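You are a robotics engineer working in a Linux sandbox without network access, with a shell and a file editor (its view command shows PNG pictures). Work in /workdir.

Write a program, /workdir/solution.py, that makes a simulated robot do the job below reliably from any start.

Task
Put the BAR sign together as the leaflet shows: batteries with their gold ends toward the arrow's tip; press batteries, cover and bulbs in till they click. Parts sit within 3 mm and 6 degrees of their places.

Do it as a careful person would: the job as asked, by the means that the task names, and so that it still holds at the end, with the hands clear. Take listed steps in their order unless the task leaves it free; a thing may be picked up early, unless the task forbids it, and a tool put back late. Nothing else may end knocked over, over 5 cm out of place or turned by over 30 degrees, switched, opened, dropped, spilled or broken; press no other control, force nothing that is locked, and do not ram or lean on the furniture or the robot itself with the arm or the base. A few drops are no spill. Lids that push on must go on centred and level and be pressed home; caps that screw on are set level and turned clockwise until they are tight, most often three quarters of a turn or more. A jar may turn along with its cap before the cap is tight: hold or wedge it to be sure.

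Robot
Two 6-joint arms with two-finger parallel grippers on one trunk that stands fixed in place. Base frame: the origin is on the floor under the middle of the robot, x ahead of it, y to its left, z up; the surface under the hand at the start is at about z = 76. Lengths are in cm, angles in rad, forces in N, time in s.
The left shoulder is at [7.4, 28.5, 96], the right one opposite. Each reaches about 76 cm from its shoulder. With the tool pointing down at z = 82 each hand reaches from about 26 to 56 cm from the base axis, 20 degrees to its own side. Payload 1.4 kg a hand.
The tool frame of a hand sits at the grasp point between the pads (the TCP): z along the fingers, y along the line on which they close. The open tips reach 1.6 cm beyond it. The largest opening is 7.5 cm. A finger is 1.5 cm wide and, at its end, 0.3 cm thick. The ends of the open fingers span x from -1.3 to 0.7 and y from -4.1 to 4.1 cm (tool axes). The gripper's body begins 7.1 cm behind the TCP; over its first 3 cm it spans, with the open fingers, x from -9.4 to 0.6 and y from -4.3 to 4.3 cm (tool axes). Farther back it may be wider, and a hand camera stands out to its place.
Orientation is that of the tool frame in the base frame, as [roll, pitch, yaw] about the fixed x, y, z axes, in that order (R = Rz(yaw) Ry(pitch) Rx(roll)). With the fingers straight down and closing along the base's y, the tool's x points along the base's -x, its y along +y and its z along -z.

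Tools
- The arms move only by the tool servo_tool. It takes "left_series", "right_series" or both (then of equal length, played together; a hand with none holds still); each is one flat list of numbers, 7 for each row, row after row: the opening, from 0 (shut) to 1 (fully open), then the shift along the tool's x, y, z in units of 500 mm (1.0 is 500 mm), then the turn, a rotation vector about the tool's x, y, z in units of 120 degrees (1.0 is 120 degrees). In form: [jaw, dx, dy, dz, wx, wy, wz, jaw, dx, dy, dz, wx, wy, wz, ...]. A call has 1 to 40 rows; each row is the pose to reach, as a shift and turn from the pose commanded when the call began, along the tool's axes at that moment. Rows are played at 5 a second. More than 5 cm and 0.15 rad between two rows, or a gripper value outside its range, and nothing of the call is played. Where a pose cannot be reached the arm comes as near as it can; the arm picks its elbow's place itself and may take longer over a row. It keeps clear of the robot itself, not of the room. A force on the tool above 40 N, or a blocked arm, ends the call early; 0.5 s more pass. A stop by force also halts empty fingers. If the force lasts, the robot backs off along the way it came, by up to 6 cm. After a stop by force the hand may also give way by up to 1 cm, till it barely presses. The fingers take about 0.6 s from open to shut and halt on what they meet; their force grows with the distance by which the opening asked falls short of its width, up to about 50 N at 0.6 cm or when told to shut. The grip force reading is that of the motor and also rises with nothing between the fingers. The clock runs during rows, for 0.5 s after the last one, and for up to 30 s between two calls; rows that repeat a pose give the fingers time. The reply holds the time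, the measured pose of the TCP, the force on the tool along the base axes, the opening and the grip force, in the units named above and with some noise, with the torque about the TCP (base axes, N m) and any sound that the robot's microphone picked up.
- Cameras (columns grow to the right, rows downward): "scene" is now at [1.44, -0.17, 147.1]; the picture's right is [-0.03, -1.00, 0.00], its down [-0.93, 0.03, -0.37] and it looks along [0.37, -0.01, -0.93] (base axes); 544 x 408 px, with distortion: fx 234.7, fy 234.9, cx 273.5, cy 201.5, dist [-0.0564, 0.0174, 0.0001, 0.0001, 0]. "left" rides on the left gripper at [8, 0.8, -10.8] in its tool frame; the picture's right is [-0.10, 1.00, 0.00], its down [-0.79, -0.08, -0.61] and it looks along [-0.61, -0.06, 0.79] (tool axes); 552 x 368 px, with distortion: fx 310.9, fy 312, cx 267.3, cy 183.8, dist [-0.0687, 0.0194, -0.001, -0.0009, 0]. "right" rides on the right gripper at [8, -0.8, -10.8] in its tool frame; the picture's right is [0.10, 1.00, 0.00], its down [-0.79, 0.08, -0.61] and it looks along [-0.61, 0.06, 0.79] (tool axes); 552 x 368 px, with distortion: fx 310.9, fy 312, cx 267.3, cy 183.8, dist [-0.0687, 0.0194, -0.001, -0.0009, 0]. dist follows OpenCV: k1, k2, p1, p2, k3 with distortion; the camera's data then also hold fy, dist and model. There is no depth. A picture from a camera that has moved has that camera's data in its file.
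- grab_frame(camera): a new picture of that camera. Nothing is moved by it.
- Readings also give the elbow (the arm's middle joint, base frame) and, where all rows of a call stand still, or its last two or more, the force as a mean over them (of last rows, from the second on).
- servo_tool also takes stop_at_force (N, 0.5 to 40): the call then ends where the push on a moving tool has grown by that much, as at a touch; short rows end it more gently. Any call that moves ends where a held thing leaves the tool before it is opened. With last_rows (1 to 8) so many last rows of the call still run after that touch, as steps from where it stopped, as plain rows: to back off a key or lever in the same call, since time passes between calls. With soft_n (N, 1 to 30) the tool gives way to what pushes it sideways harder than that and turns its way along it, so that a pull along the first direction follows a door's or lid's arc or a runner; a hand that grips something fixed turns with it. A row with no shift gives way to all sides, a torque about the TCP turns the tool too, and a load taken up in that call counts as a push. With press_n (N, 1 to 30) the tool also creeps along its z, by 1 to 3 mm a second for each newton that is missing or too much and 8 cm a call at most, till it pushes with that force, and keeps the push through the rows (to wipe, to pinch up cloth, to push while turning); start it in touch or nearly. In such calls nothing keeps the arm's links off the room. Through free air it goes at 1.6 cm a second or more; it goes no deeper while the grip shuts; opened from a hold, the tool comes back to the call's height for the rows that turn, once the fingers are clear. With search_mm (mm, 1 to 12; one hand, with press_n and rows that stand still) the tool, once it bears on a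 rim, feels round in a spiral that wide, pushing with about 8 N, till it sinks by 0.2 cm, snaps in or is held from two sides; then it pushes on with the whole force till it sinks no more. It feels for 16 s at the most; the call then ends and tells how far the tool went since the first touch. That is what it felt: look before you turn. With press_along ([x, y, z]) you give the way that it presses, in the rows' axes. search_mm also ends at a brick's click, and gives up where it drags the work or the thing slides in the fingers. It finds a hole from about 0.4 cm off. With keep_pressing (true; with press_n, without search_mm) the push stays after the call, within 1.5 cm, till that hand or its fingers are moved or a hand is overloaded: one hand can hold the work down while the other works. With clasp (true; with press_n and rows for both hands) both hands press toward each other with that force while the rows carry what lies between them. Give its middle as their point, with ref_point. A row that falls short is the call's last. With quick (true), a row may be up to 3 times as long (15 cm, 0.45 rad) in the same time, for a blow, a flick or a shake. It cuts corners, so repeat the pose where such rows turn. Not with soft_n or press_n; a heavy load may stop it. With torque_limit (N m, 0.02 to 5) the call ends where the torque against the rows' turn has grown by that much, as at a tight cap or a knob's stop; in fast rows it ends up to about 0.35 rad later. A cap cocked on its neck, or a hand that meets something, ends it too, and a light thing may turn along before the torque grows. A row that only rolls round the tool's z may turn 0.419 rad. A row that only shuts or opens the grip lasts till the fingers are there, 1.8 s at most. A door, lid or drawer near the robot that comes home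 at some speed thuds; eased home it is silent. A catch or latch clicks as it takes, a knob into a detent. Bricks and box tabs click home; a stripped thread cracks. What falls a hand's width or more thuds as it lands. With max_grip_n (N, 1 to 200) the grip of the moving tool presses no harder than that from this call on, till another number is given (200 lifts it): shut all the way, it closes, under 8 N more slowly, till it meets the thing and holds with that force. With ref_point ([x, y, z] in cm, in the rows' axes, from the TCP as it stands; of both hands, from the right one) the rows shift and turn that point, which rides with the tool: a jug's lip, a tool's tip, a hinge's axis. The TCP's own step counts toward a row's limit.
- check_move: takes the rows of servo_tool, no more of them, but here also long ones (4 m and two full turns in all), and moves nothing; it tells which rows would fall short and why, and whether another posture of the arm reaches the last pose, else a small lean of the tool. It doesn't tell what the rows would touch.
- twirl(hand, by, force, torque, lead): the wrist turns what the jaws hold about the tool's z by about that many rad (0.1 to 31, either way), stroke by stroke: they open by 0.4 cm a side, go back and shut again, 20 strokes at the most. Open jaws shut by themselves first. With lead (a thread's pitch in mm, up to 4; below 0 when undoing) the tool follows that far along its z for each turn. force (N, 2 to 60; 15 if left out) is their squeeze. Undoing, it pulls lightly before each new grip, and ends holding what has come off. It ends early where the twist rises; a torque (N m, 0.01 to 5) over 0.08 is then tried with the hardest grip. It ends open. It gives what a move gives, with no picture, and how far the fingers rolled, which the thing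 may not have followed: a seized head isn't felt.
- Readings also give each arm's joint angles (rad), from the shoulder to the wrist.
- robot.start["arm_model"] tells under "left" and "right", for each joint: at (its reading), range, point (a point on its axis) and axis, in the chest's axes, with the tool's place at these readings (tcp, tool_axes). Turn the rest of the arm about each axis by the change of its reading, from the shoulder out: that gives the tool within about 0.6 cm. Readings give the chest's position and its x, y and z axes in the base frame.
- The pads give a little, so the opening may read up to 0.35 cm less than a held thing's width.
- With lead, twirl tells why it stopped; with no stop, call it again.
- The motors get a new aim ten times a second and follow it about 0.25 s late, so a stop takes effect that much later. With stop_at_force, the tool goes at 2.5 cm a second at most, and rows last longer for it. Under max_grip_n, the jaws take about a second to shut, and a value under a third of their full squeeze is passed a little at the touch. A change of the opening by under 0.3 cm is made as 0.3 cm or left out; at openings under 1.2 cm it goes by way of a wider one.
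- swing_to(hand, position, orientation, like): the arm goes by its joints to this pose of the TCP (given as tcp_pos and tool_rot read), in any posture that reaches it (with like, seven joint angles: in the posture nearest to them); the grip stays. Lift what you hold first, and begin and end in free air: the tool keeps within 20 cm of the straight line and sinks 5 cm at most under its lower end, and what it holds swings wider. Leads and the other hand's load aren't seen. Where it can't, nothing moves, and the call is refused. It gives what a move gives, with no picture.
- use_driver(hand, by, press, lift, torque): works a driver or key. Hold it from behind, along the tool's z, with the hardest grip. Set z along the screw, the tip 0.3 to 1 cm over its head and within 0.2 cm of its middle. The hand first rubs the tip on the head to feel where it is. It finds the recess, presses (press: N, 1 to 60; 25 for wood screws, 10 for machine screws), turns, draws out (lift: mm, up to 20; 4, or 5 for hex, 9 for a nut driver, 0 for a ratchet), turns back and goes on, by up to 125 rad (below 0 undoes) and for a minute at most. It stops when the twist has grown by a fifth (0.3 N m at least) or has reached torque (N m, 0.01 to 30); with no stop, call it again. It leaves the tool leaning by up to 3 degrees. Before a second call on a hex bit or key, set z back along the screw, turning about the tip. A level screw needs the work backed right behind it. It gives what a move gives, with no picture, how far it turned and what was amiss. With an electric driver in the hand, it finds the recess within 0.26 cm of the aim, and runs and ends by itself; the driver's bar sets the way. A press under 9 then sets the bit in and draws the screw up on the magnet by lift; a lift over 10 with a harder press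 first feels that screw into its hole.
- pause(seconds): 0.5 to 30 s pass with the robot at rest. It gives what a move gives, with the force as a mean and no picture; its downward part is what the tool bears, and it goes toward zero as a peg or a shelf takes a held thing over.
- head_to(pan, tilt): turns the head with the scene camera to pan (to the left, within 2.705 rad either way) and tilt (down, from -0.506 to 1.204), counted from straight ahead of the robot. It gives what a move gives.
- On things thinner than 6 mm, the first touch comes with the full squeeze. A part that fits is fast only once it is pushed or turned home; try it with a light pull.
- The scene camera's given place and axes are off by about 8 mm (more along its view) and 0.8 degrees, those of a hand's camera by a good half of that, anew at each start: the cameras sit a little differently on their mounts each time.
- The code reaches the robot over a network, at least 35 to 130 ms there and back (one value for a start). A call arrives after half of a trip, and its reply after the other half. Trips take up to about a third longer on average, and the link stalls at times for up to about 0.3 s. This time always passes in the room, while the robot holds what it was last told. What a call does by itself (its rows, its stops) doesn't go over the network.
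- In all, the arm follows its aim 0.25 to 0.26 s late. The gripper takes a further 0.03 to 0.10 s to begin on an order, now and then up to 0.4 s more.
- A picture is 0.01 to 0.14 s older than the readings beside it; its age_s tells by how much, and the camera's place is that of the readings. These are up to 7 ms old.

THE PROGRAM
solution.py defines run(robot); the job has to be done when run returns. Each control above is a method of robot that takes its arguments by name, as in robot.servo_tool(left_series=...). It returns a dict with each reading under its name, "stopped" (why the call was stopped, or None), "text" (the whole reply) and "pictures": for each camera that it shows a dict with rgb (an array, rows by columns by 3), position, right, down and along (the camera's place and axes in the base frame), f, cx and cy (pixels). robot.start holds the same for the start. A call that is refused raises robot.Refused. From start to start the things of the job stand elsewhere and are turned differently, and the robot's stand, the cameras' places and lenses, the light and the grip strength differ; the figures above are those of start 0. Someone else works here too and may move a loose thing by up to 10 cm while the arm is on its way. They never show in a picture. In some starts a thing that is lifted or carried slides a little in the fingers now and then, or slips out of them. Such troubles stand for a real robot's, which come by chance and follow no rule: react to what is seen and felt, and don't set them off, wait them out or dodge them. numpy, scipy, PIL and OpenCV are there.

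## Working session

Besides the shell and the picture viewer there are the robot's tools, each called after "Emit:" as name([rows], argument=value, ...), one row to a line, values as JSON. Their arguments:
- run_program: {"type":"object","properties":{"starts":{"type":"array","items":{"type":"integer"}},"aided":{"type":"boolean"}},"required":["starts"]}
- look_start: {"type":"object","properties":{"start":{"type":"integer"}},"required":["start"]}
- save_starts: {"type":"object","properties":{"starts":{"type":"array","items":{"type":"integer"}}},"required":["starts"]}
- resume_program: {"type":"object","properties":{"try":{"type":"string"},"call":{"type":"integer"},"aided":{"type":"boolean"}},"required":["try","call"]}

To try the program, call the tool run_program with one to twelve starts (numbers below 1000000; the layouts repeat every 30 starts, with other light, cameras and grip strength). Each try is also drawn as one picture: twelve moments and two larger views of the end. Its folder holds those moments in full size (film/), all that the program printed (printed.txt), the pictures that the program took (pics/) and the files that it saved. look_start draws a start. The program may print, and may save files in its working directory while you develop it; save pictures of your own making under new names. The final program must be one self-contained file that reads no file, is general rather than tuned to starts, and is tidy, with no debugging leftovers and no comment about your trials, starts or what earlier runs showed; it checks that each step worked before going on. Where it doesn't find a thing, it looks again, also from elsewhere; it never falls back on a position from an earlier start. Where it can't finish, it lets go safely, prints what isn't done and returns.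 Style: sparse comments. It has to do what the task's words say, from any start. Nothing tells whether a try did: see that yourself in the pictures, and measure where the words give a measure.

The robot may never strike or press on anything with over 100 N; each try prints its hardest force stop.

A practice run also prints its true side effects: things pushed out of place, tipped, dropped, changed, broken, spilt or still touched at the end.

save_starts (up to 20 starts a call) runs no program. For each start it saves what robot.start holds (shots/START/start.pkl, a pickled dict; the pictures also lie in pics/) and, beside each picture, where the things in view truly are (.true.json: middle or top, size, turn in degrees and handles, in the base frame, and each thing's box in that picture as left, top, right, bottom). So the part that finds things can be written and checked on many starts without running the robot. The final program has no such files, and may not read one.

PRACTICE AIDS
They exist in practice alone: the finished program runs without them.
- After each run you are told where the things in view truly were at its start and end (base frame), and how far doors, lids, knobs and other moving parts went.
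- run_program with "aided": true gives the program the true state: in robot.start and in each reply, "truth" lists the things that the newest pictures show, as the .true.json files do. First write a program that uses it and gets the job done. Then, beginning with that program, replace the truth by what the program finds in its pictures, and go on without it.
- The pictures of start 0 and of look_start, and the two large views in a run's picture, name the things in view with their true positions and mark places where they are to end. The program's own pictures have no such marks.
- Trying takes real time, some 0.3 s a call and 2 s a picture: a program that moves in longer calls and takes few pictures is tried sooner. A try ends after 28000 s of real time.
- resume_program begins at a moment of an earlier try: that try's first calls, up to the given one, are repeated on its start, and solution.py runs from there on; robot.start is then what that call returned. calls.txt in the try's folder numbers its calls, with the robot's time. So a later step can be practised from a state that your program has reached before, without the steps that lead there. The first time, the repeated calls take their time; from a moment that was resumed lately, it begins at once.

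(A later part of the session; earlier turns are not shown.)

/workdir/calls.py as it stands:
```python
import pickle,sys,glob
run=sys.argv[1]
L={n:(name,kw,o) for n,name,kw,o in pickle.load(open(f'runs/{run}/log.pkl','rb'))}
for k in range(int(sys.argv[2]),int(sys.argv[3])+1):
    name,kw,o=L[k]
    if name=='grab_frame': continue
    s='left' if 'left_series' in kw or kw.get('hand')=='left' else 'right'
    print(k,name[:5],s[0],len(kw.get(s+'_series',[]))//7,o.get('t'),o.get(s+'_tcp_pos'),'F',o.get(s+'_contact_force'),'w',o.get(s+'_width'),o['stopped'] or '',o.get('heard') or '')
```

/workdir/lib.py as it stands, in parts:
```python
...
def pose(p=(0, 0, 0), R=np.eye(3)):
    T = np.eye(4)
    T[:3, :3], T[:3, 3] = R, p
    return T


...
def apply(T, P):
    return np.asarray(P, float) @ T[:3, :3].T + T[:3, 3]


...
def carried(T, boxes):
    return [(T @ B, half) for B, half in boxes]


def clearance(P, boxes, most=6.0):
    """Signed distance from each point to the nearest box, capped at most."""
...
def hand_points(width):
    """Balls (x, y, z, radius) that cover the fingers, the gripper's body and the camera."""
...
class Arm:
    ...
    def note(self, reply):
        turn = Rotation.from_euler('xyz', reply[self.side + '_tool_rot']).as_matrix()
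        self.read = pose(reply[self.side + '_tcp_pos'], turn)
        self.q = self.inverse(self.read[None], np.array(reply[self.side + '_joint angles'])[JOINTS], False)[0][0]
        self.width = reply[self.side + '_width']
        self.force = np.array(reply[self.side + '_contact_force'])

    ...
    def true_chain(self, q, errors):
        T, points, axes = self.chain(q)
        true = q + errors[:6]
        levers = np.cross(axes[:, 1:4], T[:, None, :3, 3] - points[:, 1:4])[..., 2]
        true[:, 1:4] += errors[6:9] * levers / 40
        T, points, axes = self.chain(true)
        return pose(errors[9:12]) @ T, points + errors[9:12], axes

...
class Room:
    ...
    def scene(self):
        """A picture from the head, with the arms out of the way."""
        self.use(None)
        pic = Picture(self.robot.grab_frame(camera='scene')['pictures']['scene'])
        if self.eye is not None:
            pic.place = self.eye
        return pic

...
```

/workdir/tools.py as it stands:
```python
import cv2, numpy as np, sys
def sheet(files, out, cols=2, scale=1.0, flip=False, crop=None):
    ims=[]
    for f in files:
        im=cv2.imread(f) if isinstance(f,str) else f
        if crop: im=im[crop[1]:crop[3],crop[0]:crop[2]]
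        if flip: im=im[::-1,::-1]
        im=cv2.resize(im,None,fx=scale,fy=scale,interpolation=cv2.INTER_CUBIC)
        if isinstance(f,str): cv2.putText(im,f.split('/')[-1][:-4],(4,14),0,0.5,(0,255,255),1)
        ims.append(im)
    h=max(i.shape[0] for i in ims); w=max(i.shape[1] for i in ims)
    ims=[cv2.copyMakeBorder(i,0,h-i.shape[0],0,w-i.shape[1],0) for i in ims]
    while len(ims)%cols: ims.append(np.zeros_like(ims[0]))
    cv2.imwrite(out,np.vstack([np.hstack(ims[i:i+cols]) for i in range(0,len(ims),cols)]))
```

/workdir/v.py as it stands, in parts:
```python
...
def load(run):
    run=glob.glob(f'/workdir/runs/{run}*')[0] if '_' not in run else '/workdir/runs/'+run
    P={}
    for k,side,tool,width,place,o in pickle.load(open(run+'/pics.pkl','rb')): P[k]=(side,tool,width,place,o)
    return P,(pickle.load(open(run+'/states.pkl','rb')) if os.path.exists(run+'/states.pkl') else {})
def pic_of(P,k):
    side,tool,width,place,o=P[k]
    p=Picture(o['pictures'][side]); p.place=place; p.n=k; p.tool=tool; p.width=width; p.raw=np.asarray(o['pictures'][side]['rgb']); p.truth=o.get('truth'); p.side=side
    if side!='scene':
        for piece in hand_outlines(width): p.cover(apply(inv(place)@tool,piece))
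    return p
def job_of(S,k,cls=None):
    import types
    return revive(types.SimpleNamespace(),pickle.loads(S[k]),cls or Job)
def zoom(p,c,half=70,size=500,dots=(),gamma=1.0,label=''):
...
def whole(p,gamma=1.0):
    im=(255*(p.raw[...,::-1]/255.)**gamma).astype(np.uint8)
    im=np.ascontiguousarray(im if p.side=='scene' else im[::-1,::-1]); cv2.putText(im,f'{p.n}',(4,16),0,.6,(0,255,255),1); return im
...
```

```bash
cd /workdir && python3 calls.py 040_start64 100 130; python3 v.py 040_start64 113 115 124 126 224 226; cat dev.py | head -120
```

```text
100 servo r 21 175.9 [69.59, -38.18, 82.14] F [12.4, -0.9, -0.8] w 7.48  
102 servo r 7 178.0 [69.77, -38.39, 80.17] F [-5.1, 0.5, 5.0] w 7.45  
103 servo r 2 179.0 [69.87, -38.19, 80.09] F [-16.4, -0.2, 5.5] w 7.45  
104 servo r 4 180.3 [69.83, -38.17, 83.12] F [6.2, -0.4, -2.6] w 7.48  
105 servo r 27 186.3 [20.25, -48.2, 99.17] F [1.4, -1.0, 0.2] w 7.48  
107 servo r 26 193.0 [65.29, -38.87, 85.55] F [-6.9, 0.9, 0.3] w 7.48  
109 servo r 24 199.2 [53.72, -42.17, 87.03] F [-1.5, 1.2, -1.5] w 7.48  
111 servo r 11 203.1 [69.57, -38.32, 82.31] F [7.0, -1.0, 0.1] w 7.48  
113 servo r 3 204.4 [69.42, -37.93, 82.88] F [-12.2, 0.0, 1.9] w 7.48  
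115 servo r 8 206.7 [70.38, -38.33, 81.79] F [-8.9, 1.0, 7.0] w 7.45  
116 servo r 3 207.9 [70.5, -38.13, 81.72] F [-10.0, 0.1, 6.6] w 7.45  
117 servo r 4 209.2 [70.56, -38.14, 84.66] F [-1.5, 0.0, -1.1] w 7.48  
118 servo r 27 215.2 [20.28, -48.19, 99.33] F [2.7, -0.6, 3.3] w 7.48  
120 servo r 26 221.7 [65.21, -38.99, 85.33] F [-4.6, 0.6, 0.1] w 7.48  
122 servo r 23 227.7 [54.19, -42.52, 87.53] F [-2.4, 2.4, -0.6] w 7.48  
124 servo r 11 231.6 [69.63, -38.35, 82.52] F [-4.2, 0.9, 0.0] w 7.48  
126 servo r 7 234.1 [70.23, -38.27, 81.43] F [-4.5, 1.0, 5.3] w 7.45  
127 servo r 3 235.3 [70.23, -38.05, 81.39] F [-5.9, 0.2, 6.0] w 7.45  
128 servo r 4 236.6 [70.21, -37.91, 84.09] F [0.4, 0.0, -1.3] w 7.48  
129 servo r 27 242.6 [20.15, -48.19, 99.23] F [1.6, -1.3, 0.6] w 7.48  

import pickle, sys, os, glob, time
np.set_printoptions(precision=2, suppress=True, linewidth=200)
class Spy:
    def __init__(s, robot, first=0):
        s.r, s.start, s.Refused, s.log, s.n, s.truth, s.loud, s.t = robot, robot.start, robot.Refused, [], first, robot.start.get('truth') or [], False, 0
    def __getattr__(s, name):
        f = getattr(s.r, name)
        def call(**kw):
            s.n += 1
            o = f(**kw)
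            s.last = o; s.t = o.get('t', s.t)
            s.log.append((s.n, name, kw, {k: v for k, v in o.items() if k not in ('pictures', 'truth')}))
            if o.get('truth'): s.truth = o['truth']
            if name == 'grab_frame' and kw['camera'] == 'scene': PICS.append((s.n, 'scene', np.eye(4), 0, JOB[0].eye if JOB and JOB[0].eye is not None else np.eye(4), o))
            if name != 'grab_frame' and (s.loud or o.get('stopped') or o.get('heard')):
                side = 'left' if 'left_series' in kw or kw.get('hand') == 'left' else 'right'
                print('   ', s.n, name[:5], side[0], len(kw.get(side + '_series', [])) // 7, {k: v for k, v in kw.items() if 'series' not in k and k not in ('like', 'position', 'orientation', 'press_along')} or '', np.array(o[side + '_tcp_pos']), 'F', np.array(o[side + '_contact_force']), 'w', o[side + '_width'], (o.get('stopped') or '').replace('; the commanded pose is now the measured one', ' [reset]'), o.get('heard') or '')
            return o
        return call
    def dump(s): pickle.dump(s.log, open('log.pkl', 'wb'))
    def find(s, part):
        name = {'battery': 'battery', 'cover': 'battery cover'}.get(part.name) or (part.colour + (' letter tile' if 'tile' in part.name else ' globe bulb'))
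        T = [t for t in s.truth if t['name'] == name and 'centre' in t]
        if part.pose is not None: T.sort(key=lambda t: norm(np.array(t['centre']) - part.pose[:3, 3]))
        return T[0] if T else None
PICS, JOB = [], []
def brief(t): return '' if t is None else f"T{t['centre']} y{t['yaw']:.0f} t{t['tilt']}"
def rel(A, T):
    d = between(A, T); return f'{d[3:]} {np.round(d[:3] / DEG, 1)}'
def show(T): return 'None' if T is None else f'{T[:3, 3]} y{heading(T[:3, 0]) / DEG:.0f} t{slant(T) / DEG:.0f}'
def tl(T): return f'{np.arccos(-T[2, 2]) / DEG:.0f}'
def save(name, obj): pickle.dump(obj, open(name + '.pkl', 'wb'))
def fs(f): return 'nofit' if not f else f'{f.count}/{f.share:.2f}'
_picture = Arm.picture
def _spy_picture(a, *args, **kw):
    pic = _picture(a, *args, **kw)
    if isinstance(a.robot, Spy):
        PICS.append((a.robot.n, a.side, a.tool, a.width, pic.place, a.robot.last))
        if JOB: STATES[a.robot.n] = pickle.dumps(state(JOB[0]))
    return pic
Arm.picture = _spy_picture
STATES = {}
def state(job):
    things = job.parts + [job.board, job.sign]
    def plain(v): return ('@arm', job.arms.index(v)) if isinstance(v, Arm) else ('@thing', things.index(v)) if isinstance(v, (Part, Board, Sign)) else v
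    return dict(arms=[{k: v for k, v in a.__dict__.items() if k not in ('robot', 'reply')} for a in job.arms],
                things=[{k: plain(v) for k, v in t.__dict__.items() if k not in ('marks', 'holds', 'skewed', 'twisted', 'flanks', 'solid', 'fittings', 'floors', 'frames', 'parts')} for t in things],
                job={k: plain(v) for k, v in job.__dict__.items() if k not in ('robot', 'arms', 'parts', 'board', 'sign')})
def revive(robot, st, cls=None):
    import types
    job = (cls or Dev)(types.SimpleNamespace(start=pickle.load(open('/workdir/shots/0/start.pkl', 'rb')))); job.robot = robot
    things = job.parts + [job.board, job.sign]
    def rich(v): return (job.arms if v[0] == '@arm' else things)[v[1]] if isinstance(v, tuple) and len(v) == 2 and isinstance(v[0], str) and v[0][:1] == '@' else v
    for a, d in zip(job.arms, st['arms']): a.__dict__.update(d); a.robot = robot
    for t, d in zip(things, st['things']): t.__dict__.update({k: rich(v) for k, v in d.items()})
    job.__dict__.update({k: rich(v) for k, v in st['job'].items()})
    if 'anchor' in job.__dict__: job.anchors = [job.anchor]
    return job
def resume(r, run, call):
    job = revive(r, pickle.loads(pickle.load(open(f'/workdir/runs/{run}/states.pkl', 'rb'))[call])); r.n = call; JOB[:] = [job]
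    return job
class Dev(Job):
    def say(s, *a): print(getattr(s.robot, 'n', ''), *a)
    def tr(s, part): return brief(s.robot.find(part)) if isinstance(s.robot, Spy) else ''
    def survey(s, pic):
        new = [p for p in s.parts if p.pose is None]; first = len(new) == 14
        super().survey(pic)
        s.say('board', show(s.board.pose), 'sign', show(s.sign.pose))
        for p in s.loose:
            if p in new and (not first or not len(p.homes) or p.pose is None): print('   ', p.name, show(p.pose), s.tr(p))
    def calibrate(s, arm):
        ok = super().calibrate(arm); s.say('calibrated', arm.side, len(arm.sightings)); return ok
    def fit_part(s, part, pic, near, within=3.0):
        f = super().fit_part(part, pic, near, within); s.say(' spot', part.name, fs(f), show(f.pose) if f else '', s.tr(part)); return f
    def plan(s, part, seat, *a, **k):
        w = super().plan(part, seat, *a, **k)
        s.say(' plan', part.name, w and f'{w[0]:.1f} {w[1].side} tilt {tl(w[3])} span {w[2][1]:.1f} direct {w[4]}'); return w
    def advance(s, name, seat):
        STATES[s.robot.n] = pickle.dumps(state(s))
        s.say('ADVANCE', name, seat[:2, 3], 't', round(s.robot.t), 'real', round(time.time() - T0)); return super().advance(name, seat)
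    def fit_held(s, pic, *o):
        g = s.grip; f = super().fit_held(pic, *o); s.heldnote = f'held {fs(f)} d{rel(pose(g[:3, 3]), pose(s.grip[:3, 3], s.grip[:3, :3] @ g[:3, :3].T))} w{s.arm.width}'
        if sys._getframe(1).f_code.co_name != 'observe': s.say(' ', s.heldnote, 'at', s.grip[:3, 3])
        return f
    def fit_target(s, *a, **k):
        f = super().fit_target(*a, **k); s.targetnote = fs(f); return f
    def observe(s, seat, **k):
        off = super().observe(seat, **k)
        s.say('  obs', off, np.round(rotvec((s.part.pose @ inv(s.place))[:3, :3]) / DEG, 1), 'sign', s.targetnote, s.heldnote, s.tr(s.part)); return off
    def press(s):
        ok = super().press(); s.say('  pressed', ok); return ok
    def set_down(s, seat=None):
        s.say(' set down', 'aside' * (seat is None)); return super().set_down(seat)
    def turn(s, part):
        s.say(' TURN', part.name); return super().turn(part)
    def free(s, part, *a):
        s.say(' FREE', part.name); return super().free(part, *a)
    def seated(s, part, *a):
        ok = super().seated(part, *a); s.say('  seated', ok, s.tr(part)); return ok
    def review(s):
        s.say(' REVIEW'); was = [p for p in s.parts if p.fitted]; super().review()
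        pic = Picture(PICS[-1][5]['pictures']['scene']); pic.place = s.eye; STATES[s.robot.n] = pickle.dumps(state(s))
        s.say('AUDIT', np.array([climb(pic, p, p.pose, (0, 0, .015, .15, .15, .03))[0] if p.fitted else -1 for p in was]))
    def descend(s, arm, tool, *a):
        try: return super().descend(arm, tool, *a)
        finally: s.say('  landed', (arm.tool - tool)[:3, 3])
_run = run
def run(robot):
    global T0
    T0 = time.time()
    spy = Spy(robot)
    out, sys.stdout = sys.stdout, open('out.txt', 'w', buffering=1)
    try: main(spy)
    except Exception:
        import traceback; traceback.print_exc(file=sys.stdout); print('EXC', traceback.format_exc()[-200:], file=out)
    finally: spy.dump(); save('pics', PICS); save('states', STATES); sys.stdout = out
def fresh(r):
    job = Dev(r); JOB[:] = [job]; return jobTraceback (most recent call last):
  File "/workdir/v.py", line 36, in <module>
    P,S=load(sys.argv[1]); ims=[whole(pic_of(P,int(k)),.8) for k in sys.argv[2:]]
                                      ~~~~~~^^^^^^^^^^
  File "/workdir/v.py", line 11, in pic_of
    side,tool,width,place,o=P[k]
                            ~^^^
KeyError: 113
```

View /workdir/v/a.png

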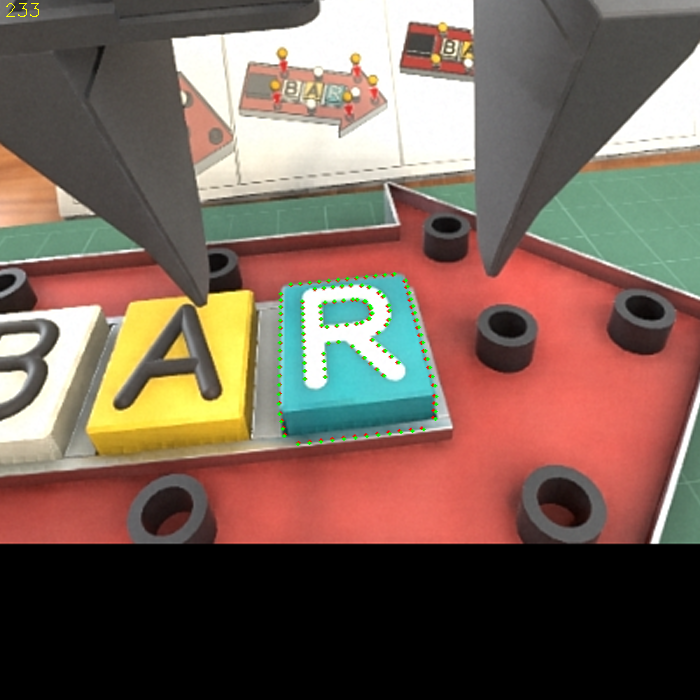

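```bash
cd /workdir && cat > q1.py <<'E'
from v import *
P,S=load('040_start64')
L={n:(name,kw,o) for n,name,kw,o in pickle.load(open('runs/040_start64/log.pkl','rb'))}
print(sorted(P)[:40])
for kp,ks in ((101,102),(114,115),(125,126),(171,172),(214,215),(226,227)):
    if kp not in S: kp=max(k for k in S if k<ks)
    job=job_of(S,kp); arm=job.arms[1]; arm.note(L[ks][2]); T=arm.tool
    balls=hand_points(7.5); W=apply(T,balls[:,:3])
    print(ks,'tool',T[:3,3],'x',T[:3,0],'y',T[:3,1],'z',T[:3,2],'q',arm.q)
    for i in np.argsort(W[:,2]-balls[:,3])[:3]: print('   low',balls[i],W[i])
    for p in job.parts:
        if p.pose is None: continue
        g=clearance(W,carried(p.pose,p.solid))-balls[:,3]
        if g.min()<3: print('   ',p.name,p.pose[:3,3],round(g.min(),2),balls[g.argmin()])
    _,pts,_=arm.true_chain(arm.q[None],arm.errors); print(pts[0][2:].round(1).tolist())
print([ (t['name'],t.get('centre'),t.get('size')) for t in L and P[114][4]['truth']])
E
python3 q1.py; python3 v.py 040_start64 101 112 114 125 224 226
```

```text
[101, 106, 108, 110, 112, 114, 119, 121, 123, 125, 130, 132, 134, 136, 138, 140, 143, 145, 147, 149, 151, 153, 155, 160, 162, 164, 166, 168, 170, 175, 177, 179, 181, 183, 188, 190, 192, 194, 196, 198]
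102 tool [ 69.59 -36.82  81.58] x [-0.55  0.13 -0.82] y [ 0.37  0.92 -0.1 ] z [ 0.75 -0.36 -0.56] q [-0.06  1.1   1.09  0.08  1.87  0.16]
   low [  8.5    0.85 -11.45   1.75] [ 56.66 -30.79  80.88]
   low [  8.5   -0.85 -11.45   1.75] [ 56.03 -32.36  81.05]
   low [0.74 4.01 1.6  0.  ] [ 71.87 -33.6   79.68]
    cover [ 71.41 -37.98  78.46] 0.35 [0.74 3.75 1.6  0.  ]
[[30.2, -29.8, 108.1], [53.6, -31.1, 98.8], [61.9, -31.5, 97.7], [62.2, -32.7, 92.5]]
115 tool [ 70.13 -36.69  83.2 ] x [-0.51  0.17 -0.85] y [ 0.45  0.89 -0.1 ] z [ 0.73 -0.43 -0.52] q [-0.04  1.11  1.04  0.11  1.97  0.22]
   low [  8.5    0.85 -11.45   1.75] [ 57.82 -29.56  81.92]
   low [  8.5   -0.85 -11.45   1.75] [ 57.05 -31.06  82.08]
   low [0.74 4.01 1.6  0.  ] [ 72.75 -33.71  81.35]
    cover [ 71.19 -37.75  78.51] 1.95 [ 0.74 -3.75  1.6   0.  ]
[[30.2, -29.3, 108.0], [54.1, -30.0, 99.9], [62.4, -30.2, 98.9], [62.8, -31.7, 93.8]]
126 tool [ 70.12 -36.68  82.79] x [-0.58  0.15 -0.8 ] y [ 0.36  0.93 -0.09] z [ 0.73 -0.34 -0.59] q [-0.07  1.13  0.95  0.23  1.85  0.17]
   low [0.74 4.01 1.6  0.  ] [ 72.28 -33.38  80.88]
   low [0.74 3.75 1.6  0.  ] [ 72.19 -33.62  80.91]
   low [  8.5    0.85 -11.45   1.75] [ 57.1  -30.81  82.73]
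    cover [ 71.42 -38.1   78.42] 1.52 [ 0.74 -3.75  1.6   0.  ]
[[30.5, -30.0, 107.5], [54.8, -31.4, 100.8], [63.0, -31.8, 99.3], [63.1, -32.9, 94.1]]
172 tool [ 70.42 -36.5   82.91] x [-0.57  0.15 -0.81] y [ 0.39  0.92 -0.1 ] z [ 0.73 -0.37 -0.58] q [-0.06  1.14  0.93  0.24  1.89  0.19]
   low [  8.5    0.85 -11.45   1.75] [ 57.6  -30.21  82.63]
   low [0.74 4.01 1.6  0.  ] [ 72.71 -33.3   80.99]
   low [0.74 3.75 1.6  0.  ] [ 72.61 -33.54  81.02]
    cover [ 71.19 -37.95  78.43] 1.73 [ 0.74 -3.75  1.6   0.  ]
[[30.7, -29.7, 107.1], [55.1, -30.8, 100.7], [63.3, -31.2, 99.2], [63.4, -32.4, 94.1]]
215 tool [ 69.84 -36.6   81.9 ] x [-0.53  0.17 -0.83] y [ 0.47  0.87 -0.13] z [ 0.7  -0.46 -0.54] q [-0.03  1.15  0.99  0.16  2.02  0.23]
   low [  8.5    0.85 -11.45   1.75] [ 57.7  -29.13  80.97]
   low [  8.5   -0.85 -11.45   1.75] [ 56.89 -30.61  81.19]
   low [0.74 4.01 1.6  0.  ] [ 72.47 -33.72  79.89]
    cover [ 71.17 -37.76  78.56] 0.7 [0.74 3.75 1.6  0.  ]
[[30.7, -29.0, 107.0], [54.7, -29.5, 99.1], [63.0, -29.6, 97.7], [63.0, -31.2, 92.7]]
227 tool [ 68.97 -36.15  80.49] x [-0.53  0.17 -0.83] y [ 0.49  0.86 -0.13] z [ 0.69 -0.48 -0.54] q [-0.02  1.14  1.07  0.1   2.05  0.25]
   low [  8.5    0.85 -11.45   1.75] [ 56.98 -28.45  79.51]
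   low [  8.5   -0.85 -11.45   1.75] [ 56.14 -29.91  79.74]
   low [0.74 4.01 1.6  0.  ] [ 71.66 -33.34  78.47]
    cover [ 71.22 -37.77  78.49] 0.36 [0.74 3.75 0.55 0.  ]
[[30.6, -28.7, 107.2], [54.0, -28.8, 97.7], [62.2, -28.9, 96.2], [62.3, -30.6, 91.2]]
[('cream letter tile', [57.1, -20.1, 78.2], [4.4, 5.4, 2.1]), ('yellow letter tile', [34.4, -47.6, 77.0], [4.4, 5.4, 2.1]), ('teal letter tile', [57.5, -43.5, 78.2], [4.4, 5.4, 2.1]), ('yellow globe bulb', [43.9, -21.5, 79.9], [2.5, 2.5, 4.1]), ('yellow globe bulb', [49.7, -21.5, 79.9], [2.5, 2.5, 4.1]), ('white globe bulb', [43.9, -33.5, 79.9], [2.5, 2.5, 4.1]), ('white globe bulb', [49.7, -33.5, 79.9], [2.5, 2.5, 4.1]), ('yellow globe bulb', [49.7, -27.5, 79.9], [2.5, 2.5, 4.1]), ('yellow globe bulb', [49.7, -39.5, 79.9], [2.5, 2.5, 4.1]), ('white globe bulb', [43.9, -39.5, 79.9], [2.5, 2.5, 4.1]), ('yellow globe bulb', [43.9, -27.5, 79.9], [2.5, 2.5, 4.1]), ('battery', [54.5, 28.4, 79.9], [5.0, 1.4, 1.4]), ('battery', [57.5, 28.4, 79.9], [5.0, 1.4, 1.4]), ('battery cover', [71.0, -39.7, 78.1], [6.7, 5.9, 2.1]), ('coin sorter crank', [80.0, -35.7, 83.3], None), ('coin tube rack', [74.5, -25.0, 80.4], None)]
```

View /workdir/v/a.png

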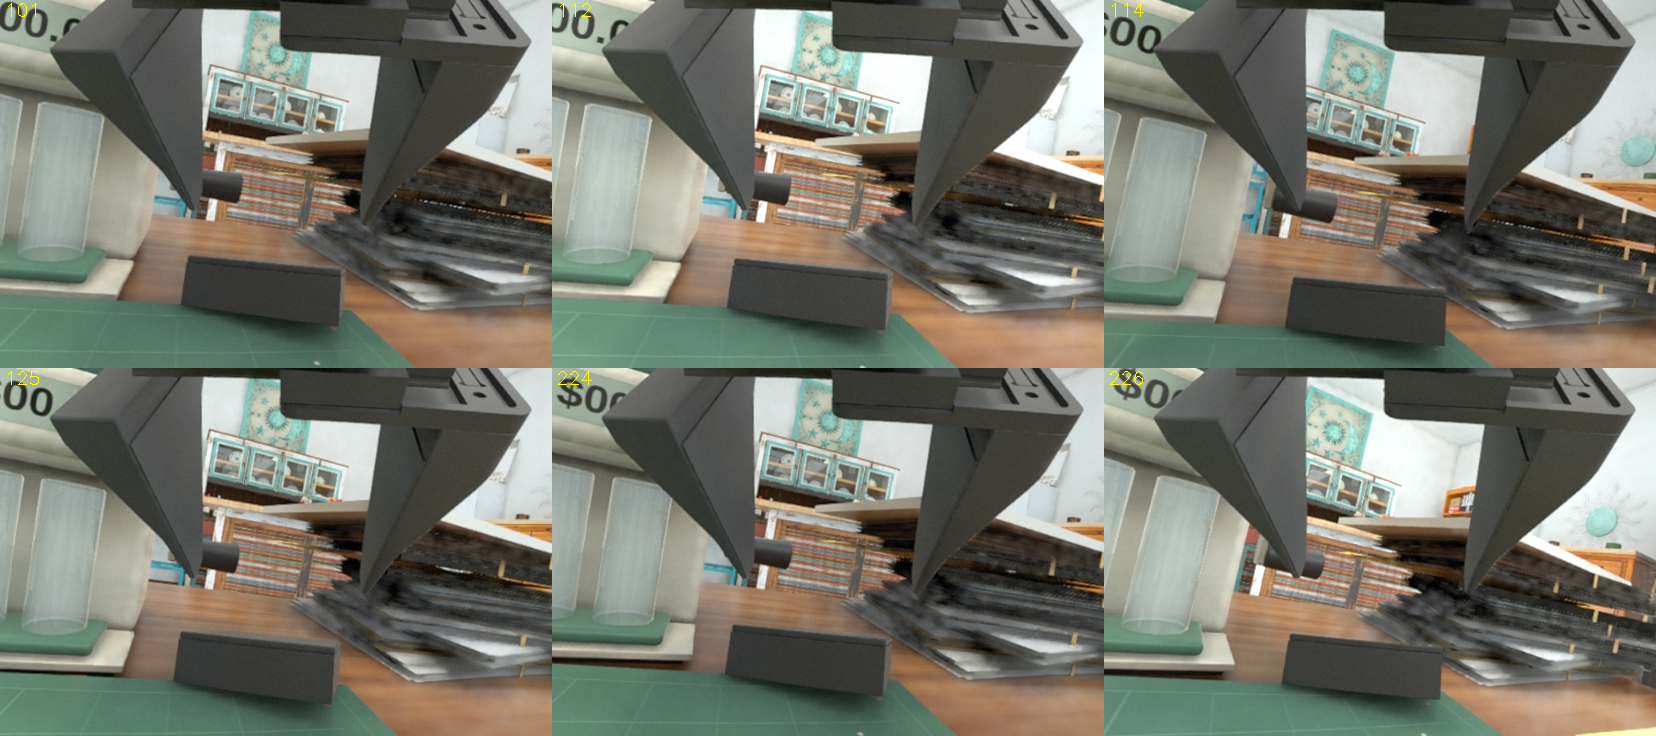

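```bash
cd /workdir && cat src/f_room.py; grep -n "class Slab" -A95 src/d_kit.py
```

```text
# ---------------------------------------------------------------- what is where

# Views for learning an arm's errors: the thing, a place in its frame, and the hand's azimuth, least tilt and roll.
VIEWS = {
    'left': [('sign', (0, -6, 14), -10, 20, 0), ('sign', (-9, -4, 9), 0, 25, 0), ('sign', (9, -5, 10), -20, 25, 0),
             ('sign', (-13, -4, 8), 0, 20, 80), ('sign', (-4, -13, 10), 0, 10, -30), ('sign', (14, -13, 10), 10, 15, 0)],
    'right': [('sign', (15, -7, 14), 35, 22, 0), ('sign', (10, -11, 11), 50, 20, 0), ('sign', (17, -5, 8), 35, 28, 0),
              ('sign', (18, -14, 10), 40, 10, 30), ('board', (20, -10, 17), 0, 10, 0), ('board', (27, -4, 15), -5, 12, 0)],
}
TABLE_TOP, TRUNK = block((15, -120, TABLE - 10), (130, 120, TABLE)), block((-15, -11, 60), (16.5, 11, 125))
TILTS = [rot(rot(Z * way * np.pi / 4) @ X * angle * DEG) for way in range(8) for angle in (8, 16, 24, 32)]


class Room:
    """Both arms, and what is known of the things on the table."""

    def __init__(self, robot):
        self.robot = robot
        self.arms = [Arm(robot, 'left'), Arm(robot, 'right')]
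        self.parts = [Battery(), Battery(), Cover(), Tile('B', 'cream'), Tile('A', 'yellow'), Tile('R', 'teal')]
        self.parts += [Bulb(colour) for colour, places in SOCKETS.items() for _ in places]
        self.board, self.sign, self.eye = Board(), Sign(self.parts), None

    @property
    def loose(self):
        return [part for part in self.parts if not part.fitted]

    def solids(self, *skipped):
        things = [thing for thing in [self.board, self.sign] + self.parts if thing.pose is not None and thing not in skipped]
        solids = [box for thing in things for box in carried(thing.pose, thing.solid)]
        if self.sign in things and not self.sign.sure:
            solids += carried(self.board.pose, [self.board.sign_room])
        return solids

    def boxes(self, *skipped):
        """All that a hand has to keep clear of."""
        backdrop = [] if self.board.pose is None else carried(self.board.pose, self.board.backdrop)
        return [TABLE_TOP, TRUNK] + backdrop + self.solids(*skipped)

    def screens(self, *skipped):
        """All that can hide an edge from a camera."""
        things = [thing for thing in [self.board, self.sign] + self.loose if thing.pose is not None and thing not in skipped]
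        return [box for thing in things for box in carried(thing.pose, thing.screen)]

    def ground(self, *skipped):
        """A function that gives the height of the topmost surface under points."""
        def cell(P):
            return np.clip(np.round((P[..., :2] + (0, 100)) * 5), 0, 999).astype(np.int32)

        heights = np.full((1000, 1000), TABLE, np.float32)
        for C in sorted((apply(B, corners(half)) for B, half in self.solids(*skipped)), key=lambda C: C[:, 2].max()):
            cv2.fillConvexPoly(heights, cv2.convexHull(cell(C)), C[:, 2].max())
        return lambda P: heights[tuple(np.moveaxis(cell(P), -1, 0)[::-1])]

    def park(self, arm):
        home = pose((20, 48 * arm.outward, TABLE + 23), DOWN)
        if norm(arm.tool[:3, 3] - home[:3, 3]) > 4:
            arm.travel(home, self.boxes())

    def use(self, arm):
        for other in self.arms:
            if other is not arm:
                self.park(other)

    def scene(self):
        """A picture from the head, with the arms out of the way."""
        self.use(None)
        pic = Picture(self.robot.grab_frame(camera='scene')['pictures']['scene'])
        if self.eye is not None:
            pic.place = self.eye
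        return pic

    def find_board(self):
        """The board, level and at its known height, fixes the head camera's place."""
        top = TABLE + BOARD_HEIGHT
        places = grid(np.arange(40, 80, 1.5), np.arange(-35, 35, 1.5), np.arange(-110, -69, 4) * DEG)
        poses = np.array([level((x, y, top), yaw) for x, y, yaw in places])
        for pan, tilt in ((0, 0.95), (0, 1.1), (0.3, 0.9), (-0.3, 0.9)):
            self.robot.head_to(pan=pan, tilt=tilt)
            pic = self.scene()
            fit = best_fit((Fit(pic, guess, self.board.edges, [0.014] * 3 + [1.2] * 3, [5, 4, 3, 2], pivot=pic.place)
                            for _, guess in search(pic, self.board, poses, (0, 0, 0.03, 1, 1, 0), 2)), 0.45, 60)
            if fit:
                self.board.pose = flat(fit.pose, top)
                self.eye = pic.place = self.board.pose @ inv(fit.pose) @ pic.place
                return pic
        raise Trouble('the board is not in sight')

    def find_sign(self, pic):
        sign = self.sign
        places = grid(np.arange(-36, 20, 1.5), np.arange(-15, 13, 1.5), np.arange(-40, 41, 5) * DEG)
        poses = np.array([self.board.pose @ level((x, y, 0), yaw) for x, y, yaw in places])
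        fit = best_fit((Fit(pic, guess, sign.edges, (0.002, 0.002, 0.05, 1, 1, 0.05), [3, 2, 2, 1.5], own=sign.screen)
                        for _, guess in search(pic, sign, poses, (0, 0, 0.05, 1, 1, 0), 2)), 0.45, 90)
        if not fit:
            raise Trouble('the sign is not in sight')
        self.move_sign(fit.pose)

    def move_sign(self, seen):
        self.sign.pose, self.sign.sure = flat(seen, TABLE + BOARD_HEIGHT), True
        for part in self.parts:
            if part.fitted:
                part.pose = self.sign.pose @ part.seat

    def fit_target(self, target, arm, pic, rough=False):
        """Fits the sign or the board in a hand's picture. With rough, the arm may be far from where it is thought to be."""
        starts = [None]
        if rough:
            turns = np.arange(-14, 15, 1.75) * DEG
            steps = grid(turns, turns, (-0.07, 0, 0.07), [0], [0], (-2, 0, 2))
            poses = pic.place @ np.array([motion(d) for d in steps]) @ inv(pic.place) @ target.pose
            starts = [T for _, T in search(pic, target, poses, [0.03] * 3 + [0.6] * 3, 5, 1.2)]
        spread = [0.05] * 3 + [2] * 3 if rough else [0.02] * 3 + [0.7] * 3
        fits = (Fit(pic, target.pose, target.edges, spread, reaches, self.screens(target), arm.tool, start, target.screen)
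                for start in starts for reaches in ([7, 5, 3, 2], [13, 9, 5, 3, 2], [24, 18, 14, 10, 7, 4, 2, 2]))
        return best_fit(fits, 0.72 if rough else 0.66, 50 if rough else 28, 0.85)

    def calibrate(self, arm):
        """Learns an arm's errors from several views of the sign and the board."""
        self.use(arm)
        for name, place, azimuth, tilt, roll in VIEWS[arm.side]:
            target = getattr(self, name)
            turns = [hand_turn(azimuth * DEG, (tilt + more) * DEG, roll * DEG) for more in range(0, 31, 5)]
            goal = arm.first_reached([pose(apply(target.pose, place), turn) for turn in turns])
            if goal is not None:
                arm.travel(goal, self.boxes())
                if not arm.measured:
                    arm.measure_mount()
                pic = arm.picture()
                fit = (arm.sightings and self.fit_target(target, arm, pic)) or self.fit_target(target, arm, pic, rough=True)
                if fit:
                    arm.learn(target.pose @ inv(fit.pose) @ arm.tool, fit.info)
        return len(arm.sightings) >= 3

    def settled(self, part, places):
        """The poses in which a part can lie at these places: level, and tipped over a step where there is one."""
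        ground, hull = self.ground(*self.loose), part.hull
        poses = np.array([pose(p) for p in places]).reshape(-1, 1, 4, 4) @ np.array(part.rests)
        poses = poses.reshape(-1, 4, 4)
        poses = poses[part.tips | (poses[:, 2, 2] < 0.9) | (poses[:, 2, 3] < TABLE + BOARD_HEIGHT + part.half[2] + 0.1)]
        found = [poses, self.board.pose @ part.homes]
        for some in np.array_split(poses, len(poses) // 500 + 1) if part.tips else []:
            tipped = some[np.ptp(ground(some[:, None, :3, 3] + hull @ some[:, :3, :3].transpose(0, 2, 1)), axis=1) > 0.5]
            turns = np.array(TILTS) @ tipped[:, None, :3, :3]
            P = hull @ turns.swapaxes(2, 3)
            heights = (ground(P + tipped[:, None, None, :3, 3]) - P[..., 2]).max(2)
            rows, lowest = np.arange(len(tipped)), heights.argmin(1)
            tipped[:, :3, :3], tipped[:, 2, 3] = turns[rows, lowest], heights[rows, lowest]
            found.append(tipped)
        return np.concatenate(found)

    def vacant(self, part, pic, poses):
        """Whether each pose is clear of the other parts, and not in line with a like part that is already fitted."""
        P, eye = poses[..., :3, 3], pic.place[:3, 3]
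        clear = clearance(P, self.solids(part, self.board, self.sign)) > 0.3
        for other in self.parts:
            if other.fitted and other.name == part.name:
                clear &= norm(np.cross(other.pose[:3, 3] - eye, unit(P - eye))) > 1.7
        return clear

    def hunt(self, part, pic, near=None, within=3.0):
        """Poses at which the picture seems to show such a part, with their likeness, best first."""
        if near is None:
            P = apply(self.board.pose, grid(np.arange(-54, 54, 0.8), np.arange(-34, 23, 0.8), [0]))
            if part.colour == 'black':
                P = P[norm(apply(inv(self.sign.pose), P) - HOLDER * X) > 3]
            for mirage in itertools.chain(*part.mirages):
                P = P[norm(P[:, :2] - mirage[:2, 3]) > 2.5]
        else:
            P = near[:3, 3] + grid(*[np.arange(-within, within + 0.1, 0.5)] * 2, [0])
        P[:, 2] = self.ground(*self.loose)(P)
        column = P[:, None] + np.linspace(0.6, 2 * part.half[2], 5)[:, None] * Z
        shown = sample(pic.colour(part.colour) * pic.free, pic.pixels(column)).max(1) > 0.3
        poses = self.settled(part, P[shown & (apply(inv(pic.place), P)[:, 2] > 4)])
        if near is not None:
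            poses = np.concatenate([poses[norm(poses[:, :2, 3] - near[:2, 3]) < 1.5 * within], [near]])
        spread = np.multiply(part.spread, (0.6, 0.6, 0.8, 0.9, 0.9, 0.4) if part.tips else (0, 0, 5, 1, 1, near is not None))
        found = search(pic, part, poses[self.vacant(part, pic, poses)], spread, 8)
        return [item for item in found if self.vacant(part, pic, item[1])]

    def fit_part(self, part, pic, near, within=3.0):
        """Fits a loose part that lies about at the given pose. A part that was seen well keeps its turn if the picture allows."""
        screens, ground, reaches = self.screens(part), self.ground(*self.loose), [7, 5, 3, 2, 2]
        centred = climb(pic, part, near, (0, 0, 0, 0.4, 0.4, 0.3))[1]
        if part.sure and isinstance(part, Slab):
            fit = Fit(pic, centred, part.edges, np.multiply(part.spread, (0.15, 0.15, 0.15, 1, 1, 1)), reaches, screens)
            if fit.count >= 30 and fit.share > 0.88:
                return fit
        guesses = [near, centred] + [guess for _, guess in self.hunt(part, pic, near, within)]
        resting = []
        for fit in (Fit(pic, guess, part.edges, part.spread, reaches, screens) for guess in guesses):
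            hull, match = apply(fit.pose, part.hull), likeness(pic, part, fit.pose[None])[0]
            toppled = 30 * abs(slant(fit.pose) - slant(near)) if part.sure else 8 * slant(fit.pose)
            fit.score += 150 * match - toppled * (not part.tips)
            afloat = (hull[:, 2] - ground(hull)).min() > 0.8 + 0.6 * part.sure
            if match > 0.5 and not afloat and fit.pose[2, 3] > ground(fit.pose[:3, 3]) - 1.5:
                resting += [fit] * int(self.vacant(part, pic, fit.pose))
        fit = best_fit(resting, 0.62, 14)
        if fit and part.lost:
            fit.pose = part.sided(pic, fit.pose, near)
        return fit


201:class Slab(Part):
202-    faces, leans = [0, 1, 2], np.array([0, -12, 12, -24, 24]) * DEG
203-
204-    def __init__(self):
205-        self.holds = self.pinches([0], range(0, 71, 5))
206-        self.twisted = self.pinches([-30, -20, -15, -10, -5, 5, 10, 15, 20, 30], range(20, 71, 5))
207-
208-    @property
209-    def rests(self):
210-        return self.lying(FACES if self.lost else FACES[:1])
211-
212-    @property
213-    def stances(self):
214-        """One that lies face down is first stood on its edge, and from there laid face up."""
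215-        return self.lying(FACES) if self.fallen else self.rests[:16 // len(self.twins)]
216-
217-    @property
218-    def skewed(self):
219-        if not self.fallen:
220-            return self.twisted
221-        face = max(FACES, key=lambda face: face[2] @ self.pose[2])
222-        return self.pinches([-20, -10, 0, 10, 20], range(0, 71, 5), face)
223-
224-    def pinches(self, twists, tilts, face=FACES[0]):
225-        """Holds from each side, with the fingertips short of the middle by slide and above the bottom by foot."""
226-        holds, half = [], np.abs(face[:3, :3]) @ self.half
227-        sides = 4 // len(self.twins) if face is FACES[0] else 4
228-        feet = np.array([0.55, 0.85, 1.15]) + max(2 * half[2] - 3, 0)
229-        for side, twist, tilt, foot in itertools.product(range(sides), twists, tilts, feet):
230-            length, width, height = half[[side % 2, 1 - side % 2, 2]]
231-            turn, skew = hand_turn(0, tilt * DEG), abs(np.tan(twist * DEG))
232-            for slide in np.unique(np.minimum([0, 0.8, 1.6, length] if not twist else [0, length], length - 0.6 - width * skew)):
233-                ahead = max(0.75, 1.5 - tilt / 45)
234-                behind = min(0.5 + (2 * height - foot) * np.tan(tilt * DEG), length - slide - width * skew)
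235-                span = 2 * width / np.cos(twist * DEG) + skew * (ahead + behind)
236-                across = np.tan(twist * DEG) * (behind - ahead) / 2
237-                hand = pose((-turn[0] @ (0.1, 0, 1.0), across, foot - height - turn[2] @ (0.74, 0, TIP)), turn)
238-                cost = 0.5 * slide ** 2 + (foot / height) ** 3 + (tilt / 45) ** 2 + (twist / 11) ** 2
239-                cost += 8 * np.exp((span - FULL) / 0.3)
240-                if span < FULL - 0.45:
241-                    hand = level((0, 0, 0), side * np.pi / 2) @ level(-slide * X, twist * DEG) @ hand
242-                    holds.append((inv(face) @ hand, span, cost))
243-        return holds
244-
245-
246-class Battery(Part):
247-    """Its x axis points to the gold end."""
248-    name, colour, half, axis = 'battery', 'blue', np.array([2.5, 0.715, 0.715]), 0
249-    entry, caught = 1.25, 0.7
250-    twins = [pose(R=rot(X * roll * DEG)) for roll in range(-27, 28, 3)]
251-    holds = [(hand_turn(way, tilt * DEG), depth) for way in (0, np.pi) for tilt in (0, 10, 20, 30) for depth in (0.35, 0.5)]
252-    holds = [(pose((-turn[0] @ (0.1, 0, 1.0), 0, -depth - turn[2] @ (0.74, 0, TIP)), turn),
253-              1.43, 6 * (0.5 - depth) + 8 * turn[0, 2] ** 2) for turn, depth in holds]
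254-
255-    def __init__(self):
256-        rim, out = tube(X, (-2, -0.8, 0.5), 0.715, 16)
257-        self.marks = [Mark('on', 'blue', *tube(X, (-2.1, -1.3, -0.4, 0.5), 0.6)), Mark('around', 'blue', rim, out),
258-                      Mark('off', 'blue', [(-3.4, 0, 0), (1.6, 0, 0.5), (2, 0, 0.5)], Z, 0.5),
259-                      Mark('on', 'gold', *tube(X, (1.4, 1.9), 0.5), 0.4)]
260-
261-    def edges(self, eye):
262-        band = arc('blue', 0.96 * X, X, unit(eye * (0, 1, 1)), 0.715, 1.1)[:3] + (np.tile(X, (8, 1)),)
263-        return (drum_edges('blue', X, -2.5, 0.96, 0.715, eye, [-1]) + [band] +
264-                drum_edges('crease', X, 0.96, 2.31, 0.715, eye, [1]))
265-
266-    def tidy(self, T):
267-        return T @ pose(R=rot(X * np.arctan2(-T[2, 1], T[2, 2])))
268-
269-    def pinched(self, grip):
270-        return pose(grip[:3, 3] * (1, 0, 1), rot(np.cross(grip[:3, 0], grip[:3, 0] * (1, 0, 1))) @ grip[:3, :3])
271-
272-
273-class Cover(Slab):
274-    name, colour, half = 'cover', 'black', np.array([3.33, 2.95, 1.04])
275-    entry, caught = 1.4, 1.1
276-    twins = [np.eye(4), level((0, 0, 0), np.pi)]
277-
278-    def __init__(self):
279-        super().__init__()
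280-        self.marks = box_marks('black', self.half)
281-
282-    def edges(self, eye):
283-        return box_edges('black', self.half, 0.04, eye)
284-
285-    def sided(self, pic, T, before):
286-        eye = (inv(T) @ pic.place)[:3, 3]
287-        if abs(unit(eye)[2]) < 0.25:
288-            return T if T[:3, 2] @ before[:3, 2] > 0 else T @ FACES[1]
289-        P, out = outline(rectangle(0, *self.half * (1, 1, np.sign(eye[2]))), 0.5)
290-        far = (out * unit(P - eye)).sum(1) > 0.1
291-        rim, wall = (sample(pic.rgb, pic.pixels(apply(T, (P - inset * out)[far]))).sum(-1) + 10 for inset in (0.15, 0.55))
292-        hollow = np.median(rim / wall) > 1.5
293-        return T if hollow == (eye[2] < 0) else T @ FACES[1]
294-
295-
296-class Tile(Slab):
```

```bash
cd /workdir && cat > q2.py <<'E'
from v import *
P,S=load('040_start64')
p=pic_of(P,106)
job=job_of(S,108); arm=job.arms[1]
L={n:(name,kw,o) for n,name,kw,o in pickle.load(open('runs/040_start64/log.pkl','rb'))}
D=[]
for ks,col in ((115,(0,0,255)),(227,(0,255,0))):
    arm.note(L[ks][2]); D.append((apply(arm.tool,hand_points(7.5)[:,:3]),col))
a=zoom(p,(74,-32,84),half=55,size=700); b=zoom(p,(74,-32,84),half=55,size=700,dots=D)
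q=pic_of(P,108)
cv2.imwrite('v/a.png',np.vstack([np.hstack([a,b]),np.hstack([cv2.resize(whole(q),(700,466)),cv2.resize(whole(pic_of(P,110)),(700,466))])]))
E
python3 q2.py
```

```text
(no output)
```

View /workdir/v/a.png

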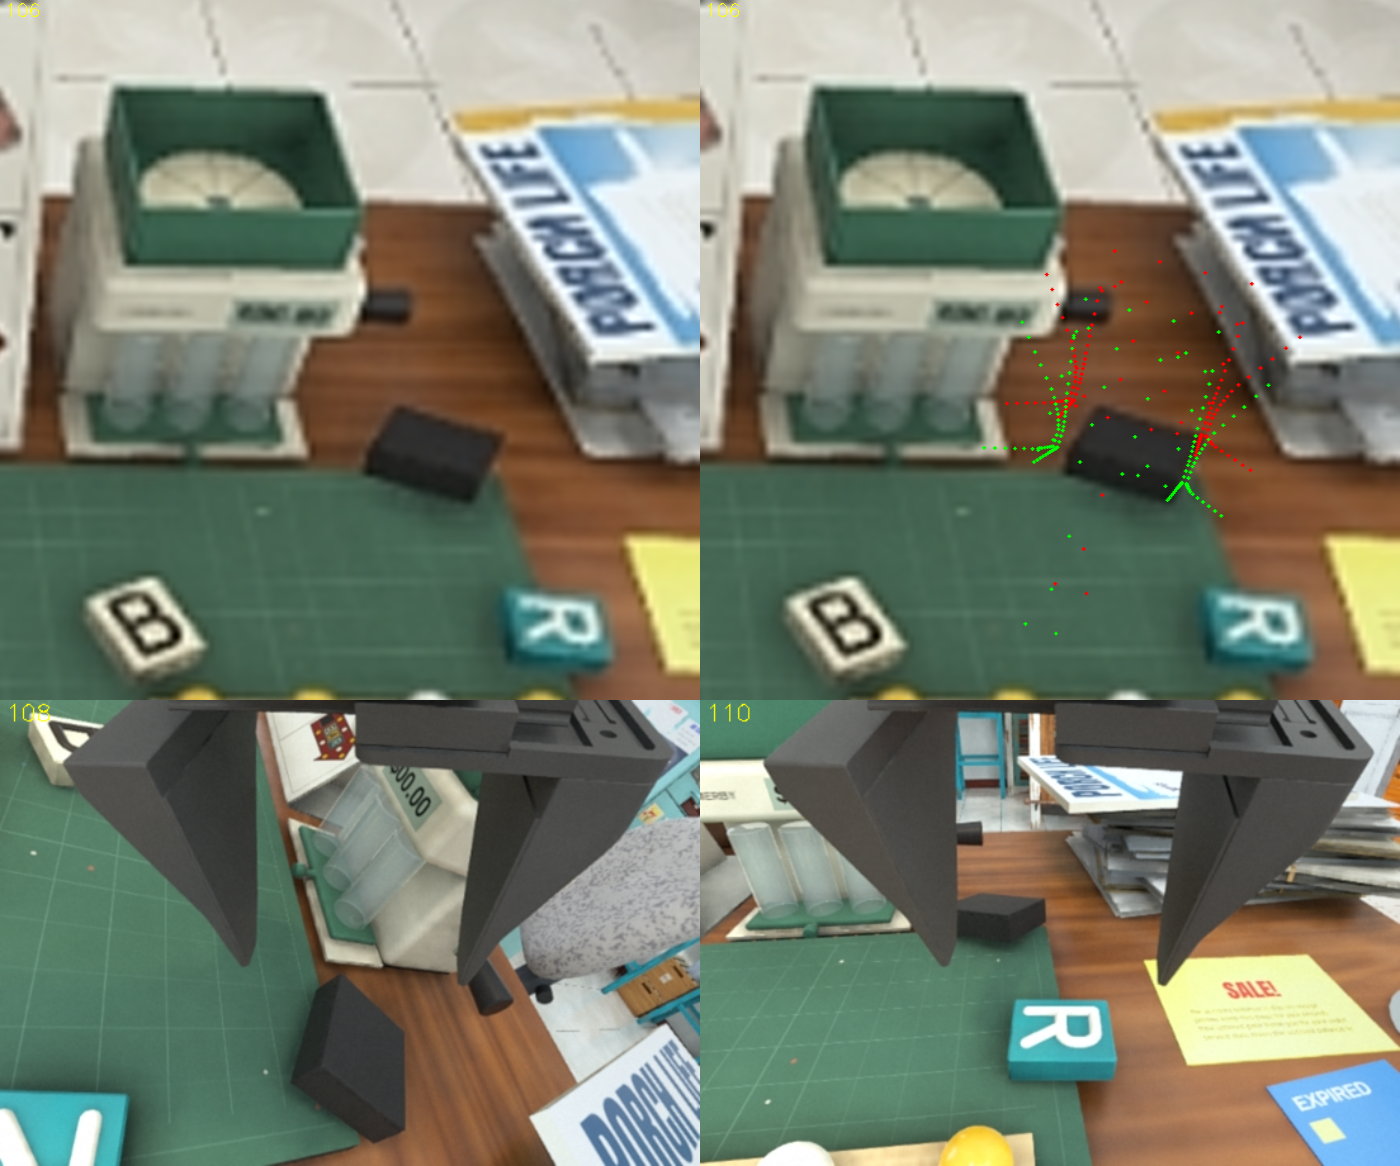

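```bash
cd /workdir && grep -n "class Board" -A32 src/d_kit.py; python3 - <<'E'
import json,glob,numpy as np
for s in range(20):
    f=glob.glob(f'/workdir/shots/{s}/pics/*scene.true.json')
    if not f: continue
    T=json.load(open(f[0])); T=T if isinstance(T,list) else T.get('things',T)
    print(s,[(t['name'],t.get('centre') or t.get('top'),t.get('size'),t.get('yaw')) for t in T if any(k in t['name'] for k in ('sorter','mat','board','rack'))])
E
```

```text
50:class Board:
51-    """The green mat with the bulbs' tray. Its origin is the middle of its top."""
52-    pose, half = None, np.array([38.5, 15.0, BOARD_HEIGHT / 2])
53-    tray = block((14, -13.6, 0), (36, -3.8, TRAY_TOP))
54-    screen = [tray]
55-    holes = grid((16, 22, 28, 34), (-11.6, -5.8), [TRAY_TOP])
56-    backdrop = [block((-70, 18, 4), (70, 40, 30)), block((-40, 16, -2), (26, 40, 4)), block((11.7, 16.2, -2), (27.6, 40, 13.5))]
57-    sign_room = block((-38.5, -14, 0), (9, 15, 6))
58-    solid = [block(-half * (1, 1, 2), half * (1, 1, 0)), tray]
59-    solid += [block(p - (0.3, 0.15, 0), p + (0.3, 0.15, 0.3)) for p in grid((-32.3, -29.3, -23.7, -20.7), (-12.6, -10.8), [0])]
60-
61-    def __init__(self):
62-        inside, out = outline(rectangle(0, 38.5, 15, 0), 3)
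63-        tray = grid(np.linspace(15, 35, 6), (-12.8, -8.7, -4.6), [TRAY_TOP])
64-        self.marks = [Mark('on', 'green', inside - 0.9 * out, Z), Mark('off', 'green', inside + 0.9 * out, Z),
65-                      Mark('on', 'green', inside - 2.5 * out, Z), Mark('off', 'green', tray, Z)]
66-
67-    def edges(self, eye):
68-        tray = placed(self.tray[0], lambda eye: box_edges('wood', self.tray[1], 0, eye, 0.6), eye)
69-        return loop('green', rectangle(0, 38.5, 15, 0), 1, 1.0) + tray
70-
71-
72-class Sign:
73-    pose, sure = None, False
74-
75-    def __init__(self, parts):
76-        self.parts = parts
77-        self.fittings = [block((u - 0.9, v - 0.9, FACE), (u + 0.9, v + 0.9, SOCKET_TOP)) for u, v in ALL_SOCKETS]
78-        self.fittings += [block((u - 0.2, -2.6, FACE), (u + 0.2, 2.6, HOLDER_TOP)) for u in (HOLDER - 2.76, HOLDER + 2.76)]
79-        self.frames = [block((-8.45, v - 0.2, FACE), (7.63, v + 0.2, FRAME_TOP)) for v in (-2.94, 2.94)]
80-        self.frames += [block((u - 0.2, -3, FACE), (u + 0.2, 3, FRAME_TOP)) for u in (-8.24, -3.1, 2.29, 7.43)]
81-        for a, b in zip(OUTLINE, np.roll(OUTLINE, -1, 0)):
82-            wall = level(np.r_[(a + b) / 2, RIM / 2], heading(b - a))
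0 []
1 []
2 [('green project board', [55.5, -5.5, 77.5], [77.0, 30.0, 3.0], -90.0)]
3 []
4 []
5 [('green project board', [60.5, -10.5, 77.5], [77.0, 30.0, 3.0], -90.0)]
6 []
7 []
8 []
9 [('green project board', [60.5, -10.5, 77.5], [77.0, 30.0, 3.0], -90.0)]
10 []
11 []
12 []
13 []
14 []
15 []
16 []
17 []
18 []
19 []
```

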